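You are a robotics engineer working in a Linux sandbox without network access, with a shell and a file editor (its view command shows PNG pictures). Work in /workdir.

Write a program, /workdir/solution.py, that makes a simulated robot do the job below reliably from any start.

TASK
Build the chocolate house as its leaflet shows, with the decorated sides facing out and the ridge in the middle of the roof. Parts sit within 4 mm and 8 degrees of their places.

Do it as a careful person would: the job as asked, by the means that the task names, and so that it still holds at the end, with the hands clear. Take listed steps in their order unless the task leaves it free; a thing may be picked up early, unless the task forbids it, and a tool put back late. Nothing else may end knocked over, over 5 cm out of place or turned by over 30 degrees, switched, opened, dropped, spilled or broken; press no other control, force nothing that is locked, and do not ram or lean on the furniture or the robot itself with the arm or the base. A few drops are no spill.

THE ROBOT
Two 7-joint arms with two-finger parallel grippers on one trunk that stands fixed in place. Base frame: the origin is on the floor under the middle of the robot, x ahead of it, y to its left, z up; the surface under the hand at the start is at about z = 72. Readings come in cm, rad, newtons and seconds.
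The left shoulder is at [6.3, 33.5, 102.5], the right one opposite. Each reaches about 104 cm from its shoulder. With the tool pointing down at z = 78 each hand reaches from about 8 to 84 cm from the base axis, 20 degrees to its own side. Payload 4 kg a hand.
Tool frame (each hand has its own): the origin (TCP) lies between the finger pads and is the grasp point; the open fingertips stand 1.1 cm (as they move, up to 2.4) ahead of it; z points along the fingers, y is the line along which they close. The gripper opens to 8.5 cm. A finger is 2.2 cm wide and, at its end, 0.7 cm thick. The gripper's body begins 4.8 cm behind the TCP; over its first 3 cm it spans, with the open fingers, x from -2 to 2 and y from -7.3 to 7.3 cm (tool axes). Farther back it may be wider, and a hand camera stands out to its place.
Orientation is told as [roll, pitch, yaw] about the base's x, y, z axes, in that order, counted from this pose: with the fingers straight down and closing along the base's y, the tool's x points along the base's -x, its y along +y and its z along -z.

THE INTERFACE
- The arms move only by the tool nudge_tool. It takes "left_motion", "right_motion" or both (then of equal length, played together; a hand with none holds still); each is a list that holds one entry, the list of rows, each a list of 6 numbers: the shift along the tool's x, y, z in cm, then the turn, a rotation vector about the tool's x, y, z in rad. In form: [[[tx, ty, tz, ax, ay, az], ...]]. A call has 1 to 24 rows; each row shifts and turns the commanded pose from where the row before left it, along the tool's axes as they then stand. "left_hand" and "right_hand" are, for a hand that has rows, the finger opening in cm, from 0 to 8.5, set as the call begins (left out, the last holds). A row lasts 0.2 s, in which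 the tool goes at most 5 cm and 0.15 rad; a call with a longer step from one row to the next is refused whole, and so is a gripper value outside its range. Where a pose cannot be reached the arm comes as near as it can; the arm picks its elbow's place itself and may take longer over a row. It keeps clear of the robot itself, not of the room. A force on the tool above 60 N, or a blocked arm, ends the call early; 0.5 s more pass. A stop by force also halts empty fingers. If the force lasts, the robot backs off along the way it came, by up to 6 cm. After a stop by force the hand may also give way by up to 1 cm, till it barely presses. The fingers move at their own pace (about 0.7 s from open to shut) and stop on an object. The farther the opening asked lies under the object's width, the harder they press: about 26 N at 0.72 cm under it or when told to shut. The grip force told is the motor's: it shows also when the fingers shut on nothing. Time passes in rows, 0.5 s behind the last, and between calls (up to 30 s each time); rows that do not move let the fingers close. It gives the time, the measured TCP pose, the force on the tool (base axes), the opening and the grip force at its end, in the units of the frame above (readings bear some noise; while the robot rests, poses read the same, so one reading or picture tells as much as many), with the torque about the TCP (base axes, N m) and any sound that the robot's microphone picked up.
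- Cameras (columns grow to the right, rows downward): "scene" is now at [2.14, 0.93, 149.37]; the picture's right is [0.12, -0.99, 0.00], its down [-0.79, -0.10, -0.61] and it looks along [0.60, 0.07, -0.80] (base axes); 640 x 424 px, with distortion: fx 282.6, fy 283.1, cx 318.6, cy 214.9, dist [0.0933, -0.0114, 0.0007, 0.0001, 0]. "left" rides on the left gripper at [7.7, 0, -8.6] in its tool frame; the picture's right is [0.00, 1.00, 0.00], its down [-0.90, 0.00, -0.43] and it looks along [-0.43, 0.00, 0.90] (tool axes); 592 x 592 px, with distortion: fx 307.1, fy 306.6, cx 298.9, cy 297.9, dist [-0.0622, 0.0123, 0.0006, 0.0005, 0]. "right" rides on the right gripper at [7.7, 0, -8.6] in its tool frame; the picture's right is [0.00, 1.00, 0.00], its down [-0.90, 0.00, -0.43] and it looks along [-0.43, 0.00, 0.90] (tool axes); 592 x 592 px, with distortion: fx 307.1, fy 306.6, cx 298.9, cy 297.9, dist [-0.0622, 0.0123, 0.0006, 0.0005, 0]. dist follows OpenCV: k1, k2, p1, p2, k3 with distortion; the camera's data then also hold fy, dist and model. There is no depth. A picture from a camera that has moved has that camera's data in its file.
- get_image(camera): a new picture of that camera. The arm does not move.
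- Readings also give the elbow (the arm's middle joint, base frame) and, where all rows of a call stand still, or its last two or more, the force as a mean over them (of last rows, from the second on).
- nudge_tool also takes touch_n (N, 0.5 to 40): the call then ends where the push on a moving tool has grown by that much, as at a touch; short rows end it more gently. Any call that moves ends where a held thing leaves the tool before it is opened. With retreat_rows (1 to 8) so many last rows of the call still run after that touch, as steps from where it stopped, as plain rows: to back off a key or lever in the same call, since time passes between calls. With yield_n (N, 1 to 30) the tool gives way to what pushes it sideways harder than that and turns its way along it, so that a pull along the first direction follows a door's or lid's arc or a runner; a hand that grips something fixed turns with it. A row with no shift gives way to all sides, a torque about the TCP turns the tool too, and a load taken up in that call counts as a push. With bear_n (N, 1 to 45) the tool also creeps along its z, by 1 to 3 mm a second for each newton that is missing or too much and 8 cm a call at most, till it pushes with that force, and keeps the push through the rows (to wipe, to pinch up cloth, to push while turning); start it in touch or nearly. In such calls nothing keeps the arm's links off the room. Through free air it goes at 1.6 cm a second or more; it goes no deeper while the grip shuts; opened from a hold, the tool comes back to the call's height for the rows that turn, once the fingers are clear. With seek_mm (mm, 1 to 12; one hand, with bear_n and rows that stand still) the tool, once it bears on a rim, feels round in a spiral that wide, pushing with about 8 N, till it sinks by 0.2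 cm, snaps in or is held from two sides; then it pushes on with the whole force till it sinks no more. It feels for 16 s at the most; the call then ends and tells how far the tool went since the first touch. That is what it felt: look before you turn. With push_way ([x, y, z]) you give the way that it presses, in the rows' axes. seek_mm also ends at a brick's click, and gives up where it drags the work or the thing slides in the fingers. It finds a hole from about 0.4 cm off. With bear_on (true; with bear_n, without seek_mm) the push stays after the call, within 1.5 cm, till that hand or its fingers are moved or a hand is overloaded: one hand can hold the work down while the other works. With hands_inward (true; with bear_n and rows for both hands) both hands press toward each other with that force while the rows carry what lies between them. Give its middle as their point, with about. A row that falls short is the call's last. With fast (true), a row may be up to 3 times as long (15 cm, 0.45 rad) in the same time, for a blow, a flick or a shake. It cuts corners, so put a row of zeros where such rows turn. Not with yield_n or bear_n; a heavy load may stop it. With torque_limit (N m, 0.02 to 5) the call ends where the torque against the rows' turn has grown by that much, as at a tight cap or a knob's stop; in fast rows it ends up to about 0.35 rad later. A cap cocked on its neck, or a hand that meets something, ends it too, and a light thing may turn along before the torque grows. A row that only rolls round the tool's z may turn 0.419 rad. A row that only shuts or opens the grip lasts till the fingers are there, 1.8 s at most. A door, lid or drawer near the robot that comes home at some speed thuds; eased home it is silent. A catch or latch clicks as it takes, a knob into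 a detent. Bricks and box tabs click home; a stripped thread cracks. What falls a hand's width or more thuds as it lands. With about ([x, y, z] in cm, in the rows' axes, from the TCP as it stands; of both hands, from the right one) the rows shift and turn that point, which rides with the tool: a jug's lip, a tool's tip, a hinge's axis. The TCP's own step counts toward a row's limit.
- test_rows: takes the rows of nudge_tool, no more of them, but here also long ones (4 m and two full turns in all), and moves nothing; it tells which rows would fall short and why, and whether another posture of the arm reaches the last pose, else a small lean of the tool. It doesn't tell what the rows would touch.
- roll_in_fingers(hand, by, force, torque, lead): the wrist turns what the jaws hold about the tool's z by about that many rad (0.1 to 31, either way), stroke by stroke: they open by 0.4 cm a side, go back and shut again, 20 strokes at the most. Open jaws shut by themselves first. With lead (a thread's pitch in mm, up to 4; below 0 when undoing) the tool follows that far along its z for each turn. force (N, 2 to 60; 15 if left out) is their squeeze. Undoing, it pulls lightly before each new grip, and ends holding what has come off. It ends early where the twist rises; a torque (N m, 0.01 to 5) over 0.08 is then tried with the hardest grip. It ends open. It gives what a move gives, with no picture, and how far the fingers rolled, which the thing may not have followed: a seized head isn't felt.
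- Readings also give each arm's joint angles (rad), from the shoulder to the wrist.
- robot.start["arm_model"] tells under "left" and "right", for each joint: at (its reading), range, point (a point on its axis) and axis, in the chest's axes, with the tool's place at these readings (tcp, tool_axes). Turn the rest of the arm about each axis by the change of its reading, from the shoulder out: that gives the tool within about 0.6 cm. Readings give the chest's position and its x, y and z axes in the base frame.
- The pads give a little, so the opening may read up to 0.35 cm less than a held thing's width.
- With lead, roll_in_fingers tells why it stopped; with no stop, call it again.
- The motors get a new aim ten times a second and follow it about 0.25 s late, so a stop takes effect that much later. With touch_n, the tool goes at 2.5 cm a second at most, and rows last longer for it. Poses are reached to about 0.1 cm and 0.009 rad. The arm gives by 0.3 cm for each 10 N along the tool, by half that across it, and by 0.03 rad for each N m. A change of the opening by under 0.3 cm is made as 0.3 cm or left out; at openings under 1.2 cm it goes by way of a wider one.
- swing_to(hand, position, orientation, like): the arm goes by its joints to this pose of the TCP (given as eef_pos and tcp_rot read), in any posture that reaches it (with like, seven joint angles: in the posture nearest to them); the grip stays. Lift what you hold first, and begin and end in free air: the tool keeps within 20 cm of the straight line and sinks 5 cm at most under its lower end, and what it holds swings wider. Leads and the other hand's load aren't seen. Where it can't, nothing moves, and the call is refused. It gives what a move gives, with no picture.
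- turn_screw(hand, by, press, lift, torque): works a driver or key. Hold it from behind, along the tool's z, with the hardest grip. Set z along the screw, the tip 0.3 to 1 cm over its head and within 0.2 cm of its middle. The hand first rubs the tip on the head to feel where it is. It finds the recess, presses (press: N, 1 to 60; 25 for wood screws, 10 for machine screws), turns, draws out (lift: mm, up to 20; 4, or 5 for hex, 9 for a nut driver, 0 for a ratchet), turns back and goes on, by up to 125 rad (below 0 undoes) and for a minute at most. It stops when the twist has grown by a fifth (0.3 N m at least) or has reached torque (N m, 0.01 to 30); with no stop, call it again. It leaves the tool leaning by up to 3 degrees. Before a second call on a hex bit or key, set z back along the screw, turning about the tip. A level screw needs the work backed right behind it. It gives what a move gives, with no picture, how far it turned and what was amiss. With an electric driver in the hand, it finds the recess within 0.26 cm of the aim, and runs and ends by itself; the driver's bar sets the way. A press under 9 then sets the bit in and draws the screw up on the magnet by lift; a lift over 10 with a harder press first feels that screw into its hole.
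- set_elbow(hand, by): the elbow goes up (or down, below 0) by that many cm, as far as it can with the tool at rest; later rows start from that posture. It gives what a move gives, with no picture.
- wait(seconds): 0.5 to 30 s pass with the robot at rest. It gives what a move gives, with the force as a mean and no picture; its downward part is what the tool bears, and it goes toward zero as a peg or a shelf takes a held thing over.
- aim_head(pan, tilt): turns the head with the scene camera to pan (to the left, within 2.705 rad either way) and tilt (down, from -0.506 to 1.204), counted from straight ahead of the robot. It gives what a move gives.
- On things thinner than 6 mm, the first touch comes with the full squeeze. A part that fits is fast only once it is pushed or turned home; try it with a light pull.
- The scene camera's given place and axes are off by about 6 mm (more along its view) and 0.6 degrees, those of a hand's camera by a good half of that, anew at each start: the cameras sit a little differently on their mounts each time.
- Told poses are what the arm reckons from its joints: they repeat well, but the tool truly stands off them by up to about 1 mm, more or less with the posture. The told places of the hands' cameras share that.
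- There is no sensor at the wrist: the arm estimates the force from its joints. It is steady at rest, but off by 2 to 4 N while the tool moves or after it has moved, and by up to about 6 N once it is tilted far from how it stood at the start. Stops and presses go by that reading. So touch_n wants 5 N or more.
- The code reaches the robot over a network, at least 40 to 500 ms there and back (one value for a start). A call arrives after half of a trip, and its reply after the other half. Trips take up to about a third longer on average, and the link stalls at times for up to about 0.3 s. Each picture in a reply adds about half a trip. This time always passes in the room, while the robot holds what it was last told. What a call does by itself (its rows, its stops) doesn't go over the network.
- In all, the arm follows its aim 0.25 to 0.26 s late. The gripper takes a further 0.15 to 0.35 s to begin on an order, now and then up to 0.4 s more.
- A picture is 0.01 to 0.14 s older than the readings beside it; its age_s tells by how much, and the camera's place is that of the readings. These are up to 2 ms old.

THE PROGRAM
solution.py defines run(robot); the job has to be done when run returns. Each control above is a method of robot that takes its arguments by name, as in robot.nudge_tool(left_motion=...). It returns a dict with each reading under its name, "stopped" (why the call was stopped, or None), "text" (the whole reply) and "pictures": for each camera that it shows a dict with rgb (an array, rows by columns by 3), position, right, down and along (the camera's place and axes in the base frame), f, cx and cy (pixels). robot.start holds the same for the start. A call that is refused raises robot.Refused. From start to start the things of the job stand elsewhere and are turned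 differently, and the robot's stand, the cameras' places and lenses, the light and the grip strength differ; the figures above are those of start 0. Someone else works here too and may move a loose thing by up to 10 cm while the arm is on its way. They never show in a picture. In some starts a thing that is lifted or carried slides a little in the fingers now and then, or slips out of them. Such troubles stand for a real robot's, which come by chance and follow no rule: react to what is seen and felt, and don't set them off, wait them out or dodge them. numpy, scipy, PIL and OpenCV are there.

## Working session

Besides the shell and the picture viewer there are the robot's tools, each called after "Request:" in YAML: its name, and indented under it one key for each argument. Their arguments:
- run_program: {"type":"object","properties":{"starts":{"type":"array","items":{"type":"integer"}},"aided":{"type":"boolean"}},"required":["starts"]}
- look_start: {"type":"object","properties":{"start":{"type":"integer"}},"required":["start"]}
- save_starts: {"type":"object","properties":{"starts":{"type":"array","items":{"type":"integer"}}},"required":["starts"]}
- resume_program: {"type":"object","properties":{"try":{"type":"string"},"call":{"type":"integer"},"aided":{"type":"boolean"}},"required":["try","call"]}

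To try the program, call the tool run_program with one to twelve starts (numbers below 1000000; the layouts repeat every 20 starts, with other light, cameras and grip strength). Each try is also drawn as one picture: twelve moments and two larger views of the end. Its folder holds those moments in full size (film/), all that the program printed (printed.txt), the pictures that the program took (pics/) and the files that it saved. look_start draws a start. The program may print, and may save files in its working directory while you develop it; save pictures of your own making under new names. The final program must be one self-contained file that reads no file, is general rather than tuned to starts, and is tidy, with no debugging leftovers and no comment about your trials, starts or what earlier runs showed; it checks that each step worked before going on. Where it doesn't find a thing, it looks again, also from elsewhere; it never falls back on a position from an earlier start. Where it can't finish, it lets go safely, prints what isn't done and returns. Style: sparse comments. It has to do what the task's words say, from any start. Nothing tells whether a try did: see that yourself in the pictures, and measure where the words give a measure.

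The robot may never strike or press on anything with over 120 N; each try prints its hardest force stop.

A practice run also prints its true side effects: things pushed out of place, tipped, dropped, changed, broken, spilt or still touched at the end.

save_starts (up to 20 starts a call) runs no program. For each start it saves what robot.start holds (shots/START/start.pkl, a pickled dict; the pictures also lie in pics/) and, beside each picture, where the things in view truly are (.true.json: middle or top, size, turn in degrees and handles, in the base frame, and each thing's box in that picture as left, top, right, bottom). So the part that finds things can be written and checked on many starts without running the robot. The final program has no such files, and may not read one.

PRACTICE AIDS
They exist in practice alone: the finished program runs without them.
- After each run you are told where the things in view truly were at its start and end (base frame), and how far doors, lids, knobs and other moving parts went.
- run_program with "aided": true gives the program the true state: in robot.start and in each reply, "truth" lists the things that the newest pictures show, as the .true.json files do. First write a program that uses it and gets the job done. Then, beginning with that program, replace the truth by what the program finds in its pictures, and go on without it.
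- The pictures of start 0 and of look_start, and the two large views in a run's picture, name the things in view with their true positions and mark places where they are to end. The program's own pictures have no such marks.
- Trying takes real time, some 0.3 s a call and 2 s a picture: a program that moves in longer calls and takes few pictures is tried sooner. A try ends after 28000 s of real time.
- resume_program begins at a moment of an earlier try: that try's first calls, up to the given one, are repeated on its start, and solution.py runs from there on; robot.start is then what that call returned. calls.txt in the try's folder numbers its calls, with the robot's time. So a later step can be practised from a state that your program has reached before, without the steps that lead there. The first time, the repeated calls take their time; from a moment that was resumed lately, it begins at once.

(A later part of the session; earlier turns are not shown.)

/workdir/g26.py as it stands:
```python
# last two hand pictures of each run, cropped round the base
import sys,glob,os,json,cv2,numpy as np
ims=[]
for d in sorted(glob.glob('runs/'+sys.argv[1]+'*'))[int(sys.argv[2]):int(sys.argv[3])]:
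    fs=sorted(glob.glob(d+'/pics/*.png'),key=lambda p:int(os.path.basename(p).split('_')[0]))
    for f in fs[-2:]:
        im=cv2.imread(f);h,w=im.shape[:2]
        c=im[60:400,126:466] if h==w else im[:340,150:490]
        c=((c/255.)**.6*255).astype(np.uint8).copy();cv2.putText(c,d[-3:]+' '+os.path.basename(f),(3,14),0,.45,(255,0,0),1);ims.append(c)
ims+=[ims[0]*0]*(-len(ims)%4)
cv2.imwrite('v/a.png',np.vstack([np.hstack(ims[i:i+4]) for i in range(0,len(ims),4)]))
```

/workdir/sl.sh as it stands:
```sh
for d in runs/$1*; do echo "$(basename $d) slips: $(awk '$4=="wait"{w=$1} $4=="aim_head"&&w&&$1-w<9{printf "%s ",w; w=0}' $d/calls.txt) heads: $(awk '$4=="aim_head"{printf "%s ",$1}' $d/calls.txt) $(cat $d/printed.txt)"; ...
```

Request:
run_program:
  starts: [1610,1631,1652,1673,1694,1715,1736,1757,1778,1799]

```text
start 1610: the program ran to its end; ended at 848 s after 375 calls; force stops 0; side effects: none; picture: runs/048_start1610/film.png
truly, at the start (base frame, cm): chocolate house base middle [58.9, 9.3, 72.8], turned -105.0 degrees; chocolate gable middle [63.9, -14.9, 78.0], turned -96.0 degrees; chocolate gable middle [57.0, -14.2, 78.0], turned -96.0 degrees; chocolate wall middle [50.0, -13.5, 75.6], turned -96.0 degrees; chocolate wall middle [43.0, -12.7, 75.6], turned -96.0 degrees; chocolate door middle [54.7, 27.6, 75.3], turned -89.0 degrees; chocolate tree middle [47.6, 27.0, 76.4], turned -89.0 degrees; chocolate tree middle [43.7, 34.6, 76.4], turned -89.0 degrees; chocolate fence middle [54.5, 35.6, 74.7], turned -89.0 degrees; chocolate fence middle [49.3, 35.4, 74.7], turned -89.0 degrees; chocolate roof slab middle [67.2, 32.6, 76.2], turned -89.0 degrees; chocolate roof slab middle [60.7, 32.5, 76.2], turned -89.0 degrees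; chocolate ridge middle [41.6, 14.5, 74.2], turned -16.0 degrees; roof holder middle [56.0, 32.4, 72.8], turned -89.0 degrees; wall holder middle [53.5, -13.8, 72.8], turned -96.0 degrees
truly, at the end (base frame, cm): chocolate house base middle [58.9, 9.3, 72.8], turned -105.0 degrees; chocolate gable middle [56.3, 9.9, 78.0], turned -104.0 degrees; chocolate gable middle [65.4, 7.5, 78.0], turned 76.0 degrees; chocolate wall middle [61.9, 12.8, 75.6], turned 166.0 degrees; chocolate wall middle [59.8, 4.7, 75.6], turned -14.0 degrees; chocolate door middle [55.2, 10.2, 75.3], turned -105.0 degrees; chocolate tree middle [58.5, 17.8, 76.4], turned 166.0 degrees; chocolate tree middle [54.3, 2.0, 76.4], turned 165.0 degrees; chocolate fence middle [53.6, 16.0, 74.7], turned -105.0 degrees; chocolate fence middle [50.9, 6.0, 74.7], turned -104.0 degrees; chocolate roof slab middle [60.2, 6.2, 80.7], turned -15.0 degrees; chocolate roof slab middle [61.6, 11.2, 80.7], turned 165.0 degrees; chocolate ridge middle [60.8, 8.7, 84.8], turned -105.0 degrees; wide stock bag middle [52.0, 66.0, 76.0], turned 86.0 degrees; roof holder middle [55.9, 32.4, 72.8], turned -89.0 degrees

start 1631: the program ran to its end; ended at 829 s after 390 calls; force stops 0; side effects: none; picture: runs/048_start1631/film.png
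truly, at the start (base frame, cm): chocolate house base middle [46.9, 7.8, 72.8], turned -102.0 degrees; chocolate gable middle [51.8, -18.2, 78.0], turned -87.0 degrees; chocolate gable middle [44.8, -18.6, 78.0], turned -87.0 degrees; chocolate wall middle [37.8, -18.9, 75.6], turned -87.0 degrees; chocolate wall middle [30.8, -19.2, 75.6], turned -87.0 degrees; chocolate door middle [41.8, 28.6, 75.3], turned -85.0 degrees; chocolate tree middle [34.8, 27.6, 76.4], turned -85.0 degrees; chocolate tree middle [30.5, 35.0, 76.4], turned -85.0 degrees; chocolate fence middle [41.2, 36.6, 74.7], turned -85.0 degrees; chocolate fence middle [36.0, 36.2, 74.7], turned -85.0 degrees; chocolate roof slab middle [54.0, 34.4, 76.2], turned -85.0 degrees; chocolate roof slab middle [47.6, 33.9, 76.2], turned -85.0 degrees; chocolate ridge middle [27.0, 13.9, 74.2], turned -172.0 degrees; wide stock bag middle [37.0, 66.0, 76.0], turned 86.0 degrees; chocolate house leaflet middle [72.7, 31.2, 85.3], turned -81.0 degrees; roof holder middle [42.8, 33.5, 72.8], turned -85.0 degrees
truly, at the end (base frame, cm): chocolate house base middle [46.9, 7.8, 72.8], turned -102.0 degrees; chocolate gable middle [44.2, 8.4, 78.0], turned -103.0 degrees; chocolate gable middle [53.4, 6.3, 78.0], turned 78.0 degrees; chocolate wall middle [48.0, 3.3, 75.6], turned -12.0 degrees; chocolate door middle [43.1, 8.6, 75.3], turned -102.0 degrees; chocolate tree middle [46.2, 16.4, 76.4], turned -12.0 degrees; chocolate tree middle [42.5, 0.3, 76.4], turned 167.0 degrees; chocolate fence middle [39.0, 4.2, 74.7], turned 77.0 degrees; chocolate fence middle [41.3, 14.4, 74.7], turned 77.0 degrees; chocolate roof slab middle [49.4, 9.9, 80.7], turned 167.0 degrees; chocolate roof slab middle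 [48.3, 4.8, 80.7], turned -13.0 degrees; chocolate ridge middle [48.8, 7.4, 84.8], turned -103.0 degrees; wide stock bag middle [37.0, 66.0, 76.0], turned 86.0 degrees; roof holder middle [42.8, 33.5, 72.8], turned -85.0 degrees; wall holder middle [41.4, -18.7, 72.8], turned -87.0 degrees

start 1652: the program ran to its end; ended at 769 s after 364 calls; force stops 0; side effects: none; picture: runs/048_start1652/film.png
truly, at the start (base frame, cm): chocolate house base middle [60.2, 3.8, 72.8], turned -103.0 degrees; chocolate gable middle [65.1, -18.4, 78.0], turned -77.0 degrees; chocolate gable middle [58.2, -20.0, 78.0], turned -77.0 degrees; chocolate wall middle [51.4, -21.6, 75.6], turned -77.0 degrees; chocolate wall middle [44.6, -23.2, 75.6], turned -77.0 degrees; chocolate door middle [53.1, 23.6, 75.3], turned -83.0 degrees; chocolate tree middle [46.1, 22.3, 76.4], turned -83.0 degrees; chocolate tree middle [41.4, 29.4, 76.4], turned -83.0 degrees; chocolate fence middle [52.1, 31.5, 74.7], turned -83.0 degrees; chocolate fence middle [46.9, 30.8, 74.7], turned -83.0 degrees; chocolate roof slab middle [65.0, 30.0, 76.2], turned -83.0 degrees; chocolate roof slab middle [58.6, 29.1, 76.2], turned -83.0 degrees; chocolate ridge middle [43.7, 4.3, 74.2], turned 7.0 degrees; wall holder middle [54.8, -20.8, 72.8], turned -77.0 degrees; roof holder middle [53.9, 28.5, 72.8], turned -83.0 degrees
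truly, at the end (base frame, cm): chocolate house base middle [60.2, 3.8, 72.8], turned -103.0 degrees; chocolate gable middle [66.8, 2.3, 78.0], turned 77.0 degrees; chocolate gable middle [57.6, 4.4, 78.0], turned -103.0 degrees; chocolate wall middle [61.3, -0.8, 75.6], turned -13.0 degrees; chocolate door middle [56.4, 4.6, 75.3], turned -103.0 degrees; chocolate tree middle [55.9, -3.7, 76.4], turned -103.0 degrees; chocolate tree middle [59.5, 12.3, 76.4], turned -13.0 degrees; chocolate fence middle [52.3, 0.3, 74.7], turned -103.0 degrees; chocolate fence middle [54.6, 10.4, 74.7], turned -103.0 degrees; chocolate roof slab middle [61.6, 0.8, 80.7], turned -13.0 degrees; chocolate roof slab middle [62.8, 5.8, 80.7], turned 167.0 degrees; chocolate ridge middle [62.1, 3.3, 84.8], turned 77.0 degrees; wide stock bag middle [52.0, 61.0, 76.0], turned 86.0 degrees; roof holder middle [53.8, 28.5, 72.8], turned -83.0 degrees

start 1673: the program ran to its end; ended at 802 s after 395 calls; force stops 0; side effects: none; picture: runs/048_start1673/film.png
truly, at the start (base frame, cm): chocolate house base middle [51.5, -3.1, 72.8], turned -89.0 degrees; chocolate gable middle [67.3, -34.9, 78.0], turned -107.0 degrees; chocolate gable middle [60.6, -32.9, 78.0], turned -107.0 degrees; chocolate wall middle [53.9, -30.9, 75.6], turned -107.0 degrees; chocolate wall middle [47.2, -28.9, 75.6], turned -107.0 degrees; chocolate door middle [49.2, 15.7, 75.3], turned -76.0 degrees; chocolate tree middle [42.4, 13.5, 76.4], turned -76.0 degrees; chocolate tree middle [36.9, 20.1, 76.4], turned -76.0 degrees; chocolate fence middle [47.2, 23.4, 74.7], turned -76.0 degrees; chocolate fence middle [42.2, 22.1, 74.7], turned -76.0 degrees; chocolate roof slab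 middle [60.3, 23.5, 76.2], turned -76.0 degrees; chocolate roof slab middle [54.0, 21.9, 76.2], turned -76.0 degrees; chocolate ridge middle [38.0, -0.4, 74.2], turned 176.0 degrees; roof holder middle [49.4, 20.7, 72.8], turned -76.0 degrees; wall holder middle [57.3, -31.9, 72.8], turned -107.0 degrees; chocolate house leaflet middle [77.1, 19.8, 85.3], turned -89.0 degrees
truly, at the end (base frame, cm): chocolate house base middle [51.5, -3.1, 72.8], turned -89.0 degrees; chocolate gable middle [48.8, -3.1, 78.0], turned -89.0 degrees; chocolate wall middle [53.5, -7.2, 75.6], turned 1.0 degrees; chocolate door middle [47.6, -3.1, 75.3], turned -89.0 degrees; chocolate tree middle [48.9, -11.3, 76.4], turned -89.0 degrees; chocolate tree middle [48.8, 5.1, 76.4], turned 1.0 degrees; chocolate fence middle [44.5, 2.0, 74.7], turned -89.0 degrees; chocolate fence middle [44.6, -8.4, 74.7], turned -89.0 degrees; chocolate roof slab middle [53.6, -5.6, 80.7], turned 1.0 degrees; chocolate roof slab middle [53.5, -0.4, 80.7], turned -179.0 degrees; chocolate ridge middle [53.5, -3.0, 84.8], turned -89.0 degrees; wide stock bag middle [47.0, 51.0, 76.0], turned 86.0 degrees; green tea sachet middle [45.6, 66.9, 72.3], turned 111.0 degrees; tub lid middle [42.1, 75.5, 77.4], turned 127.0 degrees; wall holder middle [57.3, -31.9, 72.8], turned -107.0 degrees; food tub middle [42.1, 75.5, 74.6], turned 127.0 degrees

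start 1694: the program ran to its end; ended at 823 s after 393 calls; force stops 0; side effects: none; picture: runs/048_start1694/film.png
truly, at the start (base frame, cm): chocolate house base middle [58.4, -5.9, 72.8], turned 115.0 degrees; chocolate gable middle [72.8, -29.7, 78.0], turned -73.0 degrees; chocolate gable middle [66.1, -31.8, 78.0], turned -73.0 degrees; chocolate wall middle [59.5, -33.9, 75.6], turned -73.0 degrees; chocolate wall middle [52.8, -36.0, 75.6], turned -73.0 degrees; chocolate door middle [57.5, 14.4, 75.3], turned -86.0 degrees; chocolate tree middle [50.4, 13.5, 76.4], turned -86.0 degrees; chocolate tree middle [46.2, 20.9, 76.4], turned -86.0 degrees; chocolate fence middle [56.9, 22.3, 74.7], turned -86.0 degrees; chocolate fence middle [51.8, 22.0, 74.7], turned -86.0 degrees; chocolate roof slab middle [69.8, 20.0, 76.2], turned -86.0 degrees; chocolate roof slab middle [63.3, 19.6, 76.2], turned -86.0 degrees; chocolate ridge middle [40.5, -2.2, 74.2], turned 4.0 degrees; roof holder middle [58.6, 19.2, 72.8], turned -86.0 degrees; wide stock bag middle [52.0, 51.0, 76.0], turned 86.0 degrees; wall holder middle [62.8, -32.9, 72.8], turned -73.0 degrees
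truly, at the end (base frame, cm): chocolate house base middle [58.3, -5.9, 72.8], turned 115.0 degrees; chocolate gable middle [60.7, -4.8, 78.0], turned 115.0 degrees; chocolate gable middle [52.3, -8.8, 78.0], turned -65.0 degrees; chocolate wall middle [54.7, -3.0, 75.6], turned -154.0 degrees; chocolate wall middle [58.3, -10.6, 75.6], turned 25.0 degrees; chocolate door middle [61.8, -4.3, 75.3], turned 115.0 degrees; chocolate tree middle [64.2, -12.2, 76.4], turned -65.0 degrees; chocolate tree middle [57.2, 2.6, 76.4], turned 25.0 degrees; chocolate fence middle [66.8, -7.7, 74.7], turned -65.0 degrees; chocolate fence middle [62.3, 1.7, 74.7], turned 115.0 degrees; chocolate roof slab middle [57.6, -9.1, 80.7], turned 25.0 degrees; chocolate roof slab middle [55.4, -4.4, 80.7], turned -155.0 degrees; chocolate ridge middle [56.6, -6.7, 84.8], turned -65.0 degrees; wide stock bag middle [52.0, 51.0, 76.0], turned 86.0 degrees; green tea sachet middle [50.5, 66.9, 72.3], turned 111.0 degrees; tub lid middle [47.0, 75.5, 77.4], turned 127.0 degrees

start 1715: the program ran to its end; ended at 1015 s after 406 calls; force stops 0; side effects: none; picture: runs/048_start1715/film.png
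truly, at the start (base frame, cm): chocolate house base middle [62.5, -4.3, 72.8], turned 5.0 degrees; chocolate gable middle [80.3, -29.0, 78.0], turned -89.0 degrees; chocolate gable middle [73.3, -29.1, 78.0], turned -89.0 degrees; chocolate wall middle [66.3, -29.2, 75.6], turned -89.0 degrees; chocolate wall middle [59.3, -29.4, 75.6], turned -89.0 degrees; chocolate door middle [59.9, 14.9, 75.3], turned -80.0 degrees; chocolate tree middle [53.0, 13.3, 76.4], turned -80.0 degrees; chocolate tree middle [48.0, 20.2, 76.4], turned -80.0 degrees; chocolate fence middle [58.5, 22.8, 74.7], turned -80.0 degrees; chocolate fence middle [53.3, 21.9, 74.7], turned -80.0 degrees; chocolate roof slab middle [71.5, 21.9, 76.2], turned -80.0 degrees; chocolate roof slab middle [65.1, 20.7, 76.2], turned -80.0 degrees; chocolate ridge middle [44.0, -20.3, 74.2], turned -178.0 degrees; roof holder middle [60.4, 19.9, 72.8], turned -80.0 degrees; wall holder middle [69.8, -29.2, 72.8], turned -89.0 degrees; wide stock bag middle [57.0, 51.0, 76.0], turned 86.0 degrees
truly, at the end (base frame, cm): chocolate house base middle [62.4, -4.3, 72.8], turned 4.0 degrees; chocolate gable middle [61.9, 2.4, 78.0], turned -176.0 degrees; chocolate gable middle [62.6, -7.0, 78.0], turned 4.0 degrees; chocolate wall middle [66.5, -2.0, 75.6], turned 94.0 degrees; chocolate wall middle [58.1, -2.6, 75.6], turned -86.0 degrees; chocolate tree middle [70.8, -6.3, 76.4], turned 94.0 degrees; chocolate tree middle [54.4, -7.5, 76.4], turned 95.0 degrees; chocolate fence middle [57.7, -11.6, 74.7], turned -176.0 degrees; chocolate fence middle [68.1, -10.8, 74.7], turned 4.0 degrees; chocolate roof slab middle [64.8, -2.1, 80.7], turned 94.0 degrees; chocolate roof slab middle [59.7, -2.6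, 80.7], turned -86.0 degrees; chocolate ridge middle [62.3, -2.3, 84.8], turned -176.0 degrees; wide stock bag middle [57.0, 51.0, 76.0], turned 86.0 degrees; tub lid middle [52.1, 75.5, 77.4], turned 127.0 degrees; green tea sachet middle [55.6, 66.9, 72.3], turned 111.0 degrees; food tub middle [52.1, 75.5, 74.6], turned 127.0 degrees

start 1736: the program ran to its end; ended at 945 s after 380 calls; force stops 0; side effects: none; picture: runs/048_start1736/film.png
truly, at the start (base frame, cm): chocolate house base middle [54.0, -13.7, 72.8], turned 89.0 degrees; chocolate gable middle [65.0, -37.4, 78.0], turned -88.0 degrees; chocolate gable middle [58.0, -37.6, 78.0], turned -88.0 degrees; chocolate wall middle [51.0, -37.9, 75.6], turned -88.0 degrees; chocolate wall middle [44.0, -38.1, 75.6], turned -88.0 degrees; chocolate door middle [46.7, 8.6, 75.3], turned -95.0 degrees; chocolate tree middle [39.6, 8.9, 76.4], turned -95.0 degrees; chocolate tree middle [36.6, 16.9, 76.4], turned -95.0 degrees; chocolate fence middle [47.4, 16.6, 74.7], turned -95.0 degrees; chocolate fence middle [42.2, 17.1, 74.7], turned -95.0 degrees; chocolate roof slab middle [59.7, 12.3, 76.2], turned -95.0 degrees; chocolate roof slab middle [53.3, 12.9, 76.2], turned -95.0 degrees; chocolate ridge middle [38.4, -4.9, 74.2], turned 5.0 degrees; wall holder middle [54.5, -37.7, 72.8], turned -88.0 degrees; roof holder middle [48.5, 13.3, 72.8], turned -95.0 degrees; tea towel middle [91.8, -27.8, 72.1], its own corners [[106.6, -40.0, 72.2], [104.2, -14.1, 72.1], [78.0, -16.1, 72.1], [80.4, -42.0, 72.1]], 100% lying open
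truly, at the end (base frame, cm): chocolate house base middle [53.9, -13.7, 72.8], turned 90.0 degrees; chocolate gable middle [47.2, -13.7, 78.0], turned -90.0 degrees; chocolate gable middle [56.7, -13.8, 78.0], turned 89.0 degrees; chocolate wall middle [51.9, -9.5, 75.6], turned 179.0 degrees; chocolate wall middle [51.9, -17.9, 75.6], turned -1.0 degrees; chocolate door middle [57.8, -13.7, 75.3], turned 90.0 degrees; chocolate tree middle [56.5, -21.9, 76.4], turned -91.0 degrees; chocolate tree middle [56.6, -5.5, 76.4], turned 0.0 degrees; chocolate fence middle [60.8, -19.0, 74.7], turned 90.0 degrees; chocolate fence middle [60.8, -8.6, 74.7], turned 90.0 degrees; chocolate roof slab middle [51.9, -11.2, 80.7], turned 179.0 degrees; chocolate roof slab middle [52.0, -16.3, 80.7], turned -1.0 degrees; chocolate ridge middle [51.9, -13.7, 84.8], turned -91.0 degrees; wide stock bag middle [47.0, 46.0, 76.0], turned 86.0 degrees; tub lid middle [42.0, 70.5, 77.4], turned 127.0 degrees; green tea sachet middle [45.5, 61.9, 72.3], turned 111.0 degrees

start 1757: the program ran to its end; ended at 737 s after 360 calls; force stops 0; side effects: none; picture: runs/048_start1757/film.png
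truly, at the start (base frame, cm): chocolate house base middle [50.7, -2.8, 72.8], turned -99.0 degrees; chocolate gable middle [63.1, -29.3, 78.0], turned -98.0 degrees; chocolate gable middle [56.1, -28.3, 78.0], turned -98.0 degrees; chocolate wall middle [49.2, -27.3, 75.6], turned -98.0 degrees; chocolate wall middle [42.3, -26.3, 75.6], turned -98.0 degrees; chocolate door middle [42.5, 20.5, 75.3], turned -109.0 degrees; chocolate tree middle [35.7, 22.4, 76.4], turned -109.0 degrees; chocolate tree middle [34.7, 30.9, 76.4], turned -109.0 degrees; chocolate fence middle [45.1, 28.1, 74.7], turned -109.0 degrees; chocolate fence middle [40.2, 29.8, 74.7], turned -109.0 degrees; chocolate roof slab middle [56.0, 20.9, 76.2], turned -109.0 degrees; chocolate roof slab middle [49.9, 23.0, 76.2], turned -109.0 degrees; chocolate ridge middle [34.1, 0.4, 74.2], turned 3.0 degrees; roof holder middle [45.4, 24.6, 72.8], turned -109.0 degrees; wall holder middle [52.7, -27.8, 72.8], turned -98.0 degrees; chocolate house leaflet middle [76.4, 21.9, 85.3], turned -81.0 degrees
truly, at the end (base frame, cm): chocolate house base middle [50.7, -2.7, 72.8], turned -99.0 degrees; chocolate gable middle [48.0, -2.3, 78.0], turned -99.0 degrees; chocolate wall middle [52.0, -7.2, 75.6], turned -9.0 degrees; chocolate door middle [46.9, -2.1, 75.3], turned -99.0 degrees; chocolate tree middle [46.8, -10.5, 76.4], turned 171.0 degrees; chocolate tree middle [49.4, 5.8, 76.4], turned -9.0 degrees; chocolate fence middle [44.7, 3.5, 74.7], turned -99.0 degrees; chocolate fence middle [43.0, -6.8, 74.7], turned 81.0 degrees; chocolate roof slab middle [53.0, -0.5, 80.7], turned 171.0 degrees; chocolate roof slab middle [52.3, -5.6, 80.7], turned -9.0 degrees; chocolate ridge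 middle [52.7, -3.1, 84.8], turned 81.0 degrees; wide stock bag middle [42.0, 56.0, 76.0], turned 86.0 degrees; roof holder middle [45.4, 24.6, 72.8], turned -109.0 degrees; green tea sachet middle [40.6, 71.9, 72.3], turned 111.0 degrees; wall holder middle [52.7, -27.8, 72.8], turned -98.0 degrees; tub lid middle [37.1, 80.5, 77.4], turned 127.0 degrees

start 1778: the program ran to its end; ended at 1081 s after 439 calls; force stops 0; side effects: none; picture: runs/048_start1778/film.png
truly, at the start (base frame, cm): chocolate house base middle [48.8, 0.1, 72.8], turned -77.0 degrees; chocolate gable middle [59.6, -29.3, 78.0], turned -95.0 degrees; chocolate gable middle [52.6, -28.7, 78.0], turned -95.0 degrees; chocolate wall middle [45.6, -28.1, 75.6], turned -95.0 degrees; chocolate wall middle [38.7, -27.5, 75.6], turned -95.0 degrees; chocolate door middle [43.0, 20.1, 75.3], turned -95.0 degrees; chocolate tree middle [35.8, 20.4, 76.4], turned -95.0 degrees; chocolate tree middle [32.9, 28.4, 76.4], turned -95.0 degrees; chocolate fence middle [43.7, 28.1, 74.7], turned -95.0 degrees; chocolate fence middle [38.5, 28.5, 74.7], turned -95.0 degrees; chocolate roof slab middle [56.0, 23.7, 76.2], turned -95.0 degrees; chocolate roof slab middle [49.5, 24.3, 76.2], turned -95.0 degrees; chocolate ridge middle [32.0, -4.8, 74.2], turned -1.0 degrees; roof holder middle [44.8, 24.7, 72.8], turned -95.0 degrees; wall holder middle [49.1, -28.4, 72.8], turned -95.0 degrees; chocolate house leaflet middle [77.8, 21.5, 85.3], turned -82.0 degrees
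truly, at the end (base frame, cm): chocolate house base middle [48.8, 0.1, 72.8], turned -77.0 degrees; chocolate gable middle [55.4, 1.6, 78.0], turned 103.0 degrees; chocolate gable middle [46.2, -0.5, 78.0], turned -77.0 degrees; chocolate wall middle [51.7, -3.5, 75.6], turned 13.0 degrees; chocolate door middle [45.1, -0.7, 75.3], turned -77.0 degrees; chocolate tree middle [48.1, -8.4, 76.4], turned -167.0 degrees; chocolate tree middle [44.5, 7.6, 76.4], turned 13.0 degrees; chocolate fence middle [43.3, -6.5, 74.7], turned 103.0 degrees; chocolate fence middle [40.9, 3.7, 74.7], turned 103.0 degrees; chocolate roof slab middle [50.1, 3.1, 80.7], turned -167.0 degrees; chocolate roof slab middle [51.4, -1.9, 80.7], turned 13.0 degrees; chocolate ridge middle [50.9, 0.6, 84.8], turned -77.0 degrees; wide stock bag middle [42.0, 56.0, 76.0], turned 86.0 degrees; wall holder middle [49.2, -28.4, 72.8], turned -95.0 degrees; roof holder middle [44.8, 24.8, 72.8], turned -96.0 degrees; green tea sachet middle [40.5, 71.9, 72.3], turned 111.0 degrees

start 1799: the program ran to its end; ended at 907 s after 383 calls; force stops 0; side effects: none; picture: runs/048_start1799/film.png
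truly, at the start (base frame, cm): chocolate house base middle [48.2, -8.2, 72.8], turned -99.0 degrees; chocolate gable middle [64.1, -30.3, 78.0], turned -79.0 degrees; chocolate gable middle [57.2, -31.6, 78.0], turned -79.0 degrees; chocolate wall middle [50.3, -32.9, 75.6], turned -79.0 degrees; chocolate wall middle [43.4, -34.3, 75.6], turned -79.0 degrees; chocolate door middle [44.6, 16.2, 75.3], turned -95.0 degrees; chocolate tree middle [37.5, 16.3, 76.4], turned -95.0 degrees; chocolate tree middle [34.4, 24.3, 76.4], turned -95.0 degrees; chocolate fence middle [45.2, 24.1, 74.7], turned -95.0 degrees; chocolate fence middle [40.1, 24.6, 74.7], turned -95.0 degrees; chocolate roof slab middle [57.6, 19.9, 76.2], turned -95.0 degrees; chocolate roof slab middle [51.1, 20.4, 76.2], turned -95.0 degrees; chocolate ridge middle [32.2, -12.0, 74.2], turned -13.0 degrees; wall holder middle [53.8, -32.3, 72.8], turned -79.0 degrees; roof holder middle [46.4, 20.8, 72.8], turned -95.0 degrees; chocolate house leaflet middle [78.6, 13.3, 85.3], turned -81.0 degrees
truly, at the end (base frame, cm): chocolate house base middle [48.3, -8.2, 72.8], turned -99.0 degrees; chocolate gable middle [45.6, -7.8, 78.0], turned -99.0 degrees; chocolate gable middle [54.9, -9.2, 78.0], turned 81.0 degrees; chocolate wall middle [49.6, -12.6, 75.6], turned -9.0 degrees; chocolate door middle [44.5, -7.6, 75.3], turned -99.0 degrees; chocolate tree middle [44.5, -15.9, 76.4], turned -99.0 degrees; chocolate tree middle [46.9, 0.3, 76.4], turned -9.0 degrees; chocolate fence middle [42.2, -2.0, 74.7], turned 81.0 degrees; chocolate fence middle [40.6, -12.2, 74.7], turned 81.0 degrees; chocolate roof slab middle [50.6, -5.9, 80.7], turned 171.0 degrees; chocolate roof slab middle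 [49.9, -11.1, 80.7], turned -9.0 degrees; chocolate ridge middle [50.4, -8.5, 84.8], turned 81.0 degrees; wide stock bag middle [42.0, 51.0, 76.0], turned 86.0 degrees; green tea sachet middle [40.6, 66.9, 72.3], turned 111.0 degrees; tub lid middle [37.1, 75.5, 77.4], turned 127.0 degrees; wall holder middle [53.7, -32.3, 72.8], turned -79.0 degrees
```

```bash
cd /workdir && bash sl.sh 048; for d in runs/048_*; do echo "== $d"; tail -5 $d/printed.txt; done; OMP_NUM_THREADS=1 python3 g26.py 048 0 10; cat m2.py
```

```text
048_start1610 slips:  heads: 7 9 11 13 15 34  
048_start1631 slips:  heads: 6 8 10 12 14 33  
048_start1652 slips:  heads: 7 9 11 13 15 34  
048_start1673 slips:  heads: 7 9 11 13 15 34  
048_start1694 slips:  heads: 7 9 11 13 15 36  
048_start1715 slips:  heads: 7 9 11 13 15 33 151  
048_start1736 slips:  heads: 7 9 11 13 15 37  
048_start1757 slips:  heads: 6 8 10 12 14 32  
048_start1778 slips: 125 351  heads: 7 9 11 13 15 34 131 357  
048_start1799 slips:  heads: 7 9 11 13 15 34  
== runs/048_start1610
== runs/048_start1631
== runs/048_start1652
== runs/048_start1673
== runs/048_start1694
== runs/048_start1715
== runs/048_start1736
== runs/048_start1757
== runs/048_start1778
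== runs/048_start1799
from dv import *
import sys
N=dict(g='gable',w='wall',d='door',t='tree',f='fence',s='roof slab',r='ridge');ZZ=dict(g=78,w=75.6,d=75.3,t=76.4,f=74.7,s=80.7,r=84.8)
for line in sys.stdin:
    s,t=line.split(':')
    L=[(x.split()[0],np.array(x.split()[1:],float)) for x in t.split(';')]
    B=spot(*L[0][1][:2],L[0][1][2],73.6);out=[]
    for k,v in L[1:]:
        n=N[k];P=(*v[:2],v[3] if len(v)>3 else ZZ[k]);dist,T=min(((norm(apply(B@T,SHAPES[n].centre)-P),B@T) for m,T in PLACES if m==n),key=first)
        per={'tree':90,'fence':180,'ridge':180}.get(n,360)
        a=(np.degrees(np.arctan2(T[1,0],T[0,0]))-v[2]+per/2)%per-per/2;out.append((dist,abs(a),n))
    print(s,len(out),'parts; worst %.2f cm (%s), %.0f deg'%(max(out)[0],max(out)[2],max(o[1] for o in out)))
```

View /workdir/v/a.png

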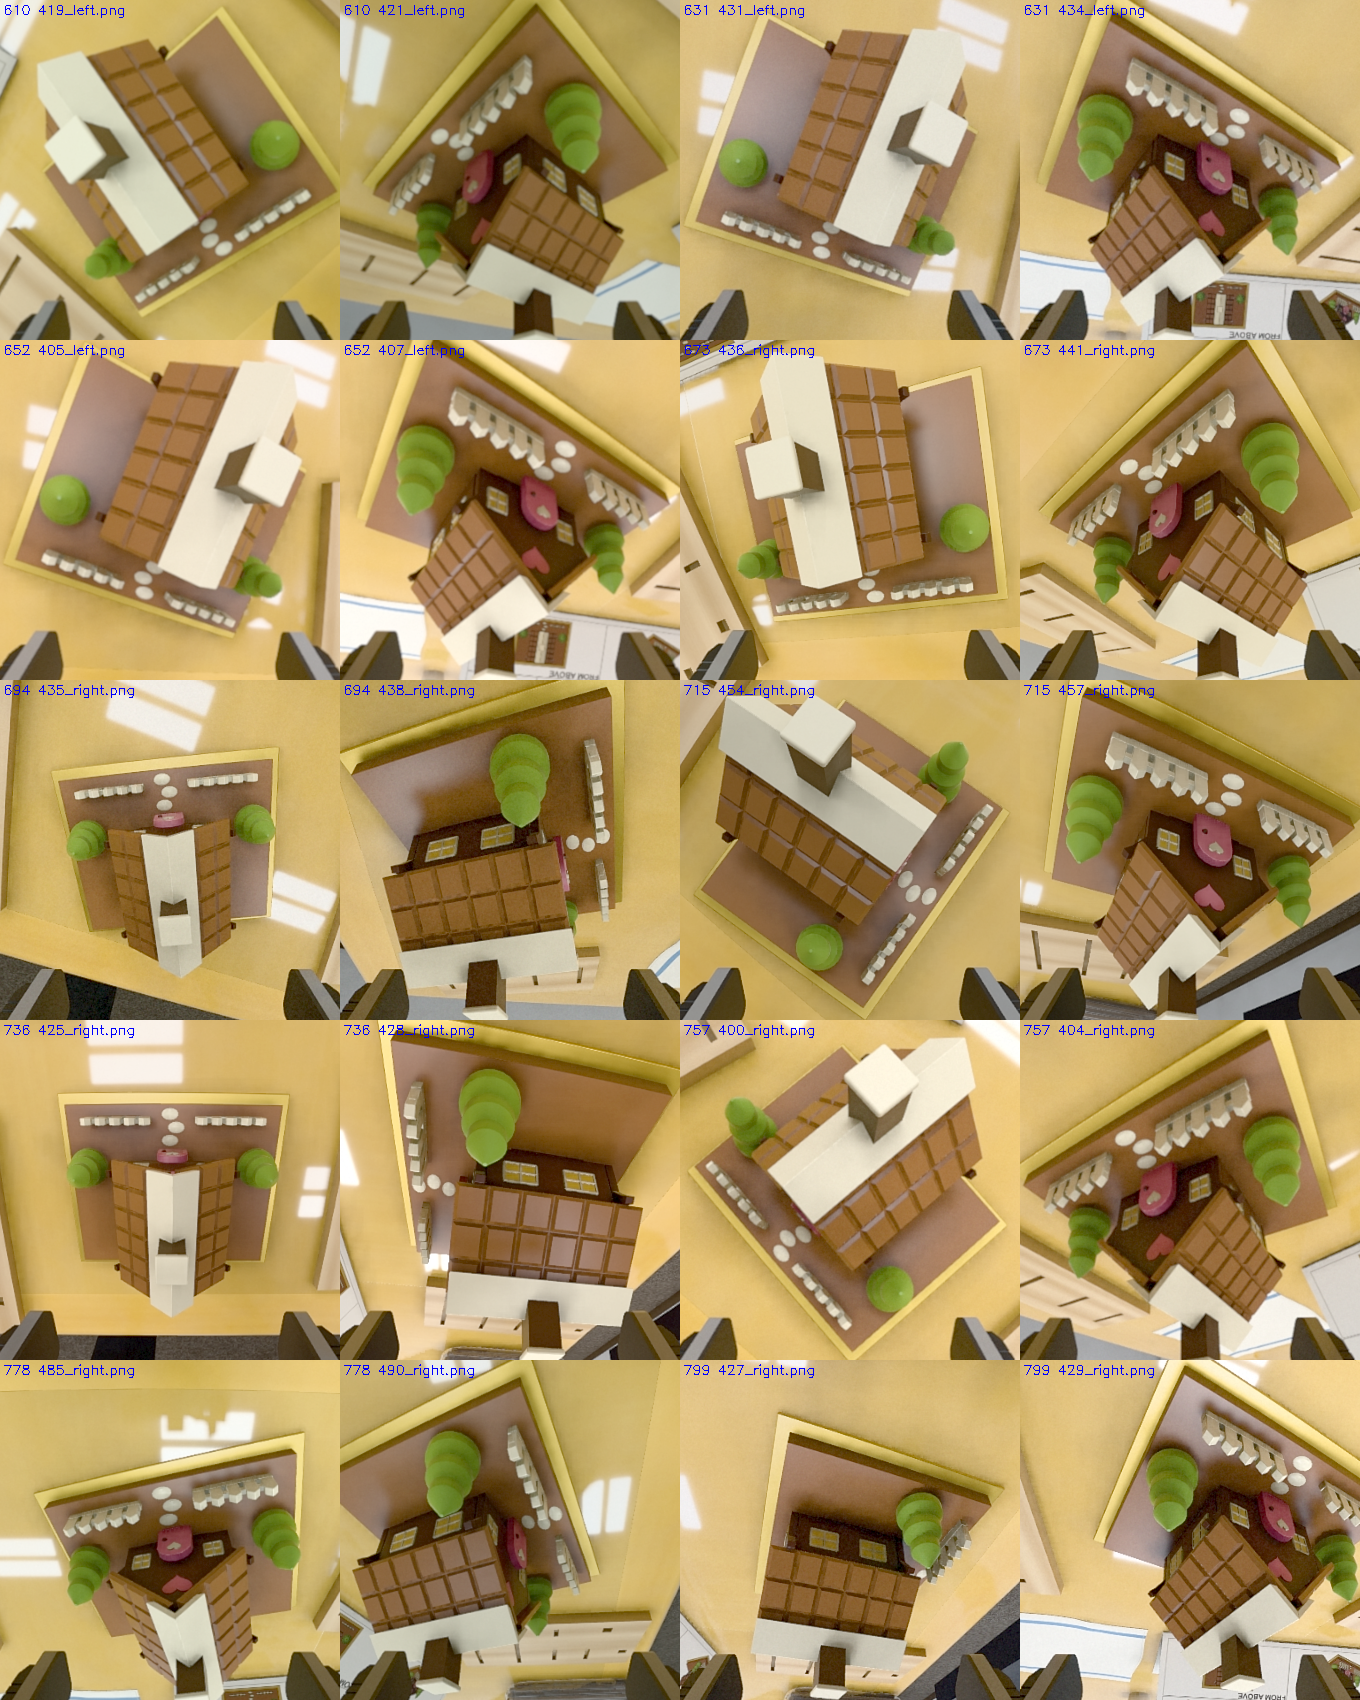

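```bash
cd /workdir && OMP_NUM_THREADS=1 python3 m2.py <<'E'
1610:b 58.9 9.3 -105;g 56.3 9.9 -104;g 65.4 7.5 76;w 61.9 12.8 166;w 59.8 4.7 -14;d 55.2 10.2 -105;t 58.5 17.8 166;t 54.3 2.0 165;f 53.6 16.0 -105;f 50.9 6.0 -104;s 60.2 6.2 -15;s 61.6 11.2 165;r 60.8 8.7 -105
1631:b 46.9 7.8 -102;g 44.2 8.4 -103;g 53.4 6.3 78;w 48.0 3.3 -12;d 43.1 8.6 -102;t 46.2 16.4 -12;t 42.5 0.3 167;f 39.0 4.2 77;f 41.3 14.4 77;s 49.4 9.9 167;s 48.3 4.8 -13;r 48.8 7.4 -103
1652:b 60.2 3.8 -103;g 66.8 2.3 77;g 57.6 4.4 -103;w 61.3 -0.8 -13;d 56.4 4.6 -103;t 55.9 -3.7 -103;t 59.5 12.3 -13;f 52.3 0.3 -103;f 54.6 10.4 -103;s 61.6 0.8 -13;s 62.8 5.8 167;r 62.1 3.3 77
1673:b 51.5 -3.1 -89;g 48.8 -3.1 -89;w 53.5 -7.2 1;d 47.6 -3.1 -89;t 48.9 -11.3 -89;t 48.8 5.1 1;f 44.5 2.0 -89;f 44.6 -8.4 -89;s 53.6 -5.6 1;s 53.5 -0.4 -179;r 53.5 -3.0 -89
1694:b 58.3 -5.9 115;g 60.7 -4.8 115;g 52.3 -8.8 -65;w 54.7 -3.0 -154;w 58.3 -10.6 25;d 61.8 -4.3 115;t 64.2 -12.2 -65;t 57.2 2.6 25;f 66.8 -7.7 -65;f 62.3 1.7 115;s 57.6 -9.1 25;s 55.4 -4.4 -155;r 56.6 -6.7 -65
1715:b 62.4 -4.3 4;g 61.9 2.4 -176;g 62.6 -7.0 4;w 66.5 -2.0 94;w 58.1 -2.6 -86;t 70.8 -6.3 94;t 54.4 -7.5 95;f 57.7 -11.6 -176;f 68.1 -10.8 4;s 64.8 -2.1 94;s 59.7 -2.6 -86;r 62.3 -2.3 -176
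1736:b 53.9 -13.7 90;g 47.2 -13.7 -90;g 56.7 -13.8 89;w 51.9 -9.5 179;w 51.9 -17.9 -1;d 57.8 -13.7 90;t 56.5 -21.9 -91;t 56.6 -5.5 0;f 60.8 -19.0 90;f 60.8 -8.6 90;s 51.9 -11.2 179;s 52.0 -16.3 -1;r 51.9 -13.7 -91
1757:b 50.7 -2.7 -99;g 48.0 -2.3 -99;w 52.0 -7.2 -9;d 46.9 -2.1 -99;t 46.8 -10.5 171;t 49.4 5.8 -9;f 44.7 3.5 -99;f 43.0 -6.8 81;s 53.0 -0.5 171;s 52.3 -5.6 -9;r 52.7 -3.1 81
1778:b 48.8 0.1 -77;g 55.4 1.6 103;g 46.2 -0.5 -77;w 51.7 -3.5 13;d 45.1 -0.7 -77;t 48.1 -8.4 -167;t 44.5 7.6 13;f 43.3 -6.5 103;f 40.9 3.7 103;s 50.1 3.1 -167;s 51.4 -1.9 13;r 50.9 0.6 -77
1799:b 48.3 -8.2 -99;g 45.6 -7.8 -99;g 54.9 -9.2 81;w 49.6 -12.6 -9;d 44.5 -7.6 -99;t 44.5 -15.9 -99;t 46.9 0.3 -9;f 42.2 -2.0 81;f 40.6 -12.2 81;s 50.6 -5.9 171;s 49.9 -11.1 -9;r 50.4 -8.5 81
E
cmp solution.py final_v11.py && echo same
```

```text
1610 12 parts; worst 0.13 cm (roof slab), 1 deg
1631 11 parts; worst 0.16 cm (tree), 1 deg
1652 11 parts; worst 0.13 cm (tree), 0 deg
1673 10 parts; worst 0.16 cm (tree), 0 deg
1694 12 parts; worst 0.13 cm (ridge), 1 deg
1715 11 parts; worst 0.12 cm (roof slab), 1 deg
1736 12 parts; worst 0.13 cm (gable), 1 deg
1757 10 parts; worst 0.13 cm (tree), 0 deg
1778 11 parts; worst 0.17 cm (ridge), 0 deg
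1799 11 parts; worst 0.14 cm (ridge), 0 deg
same
```

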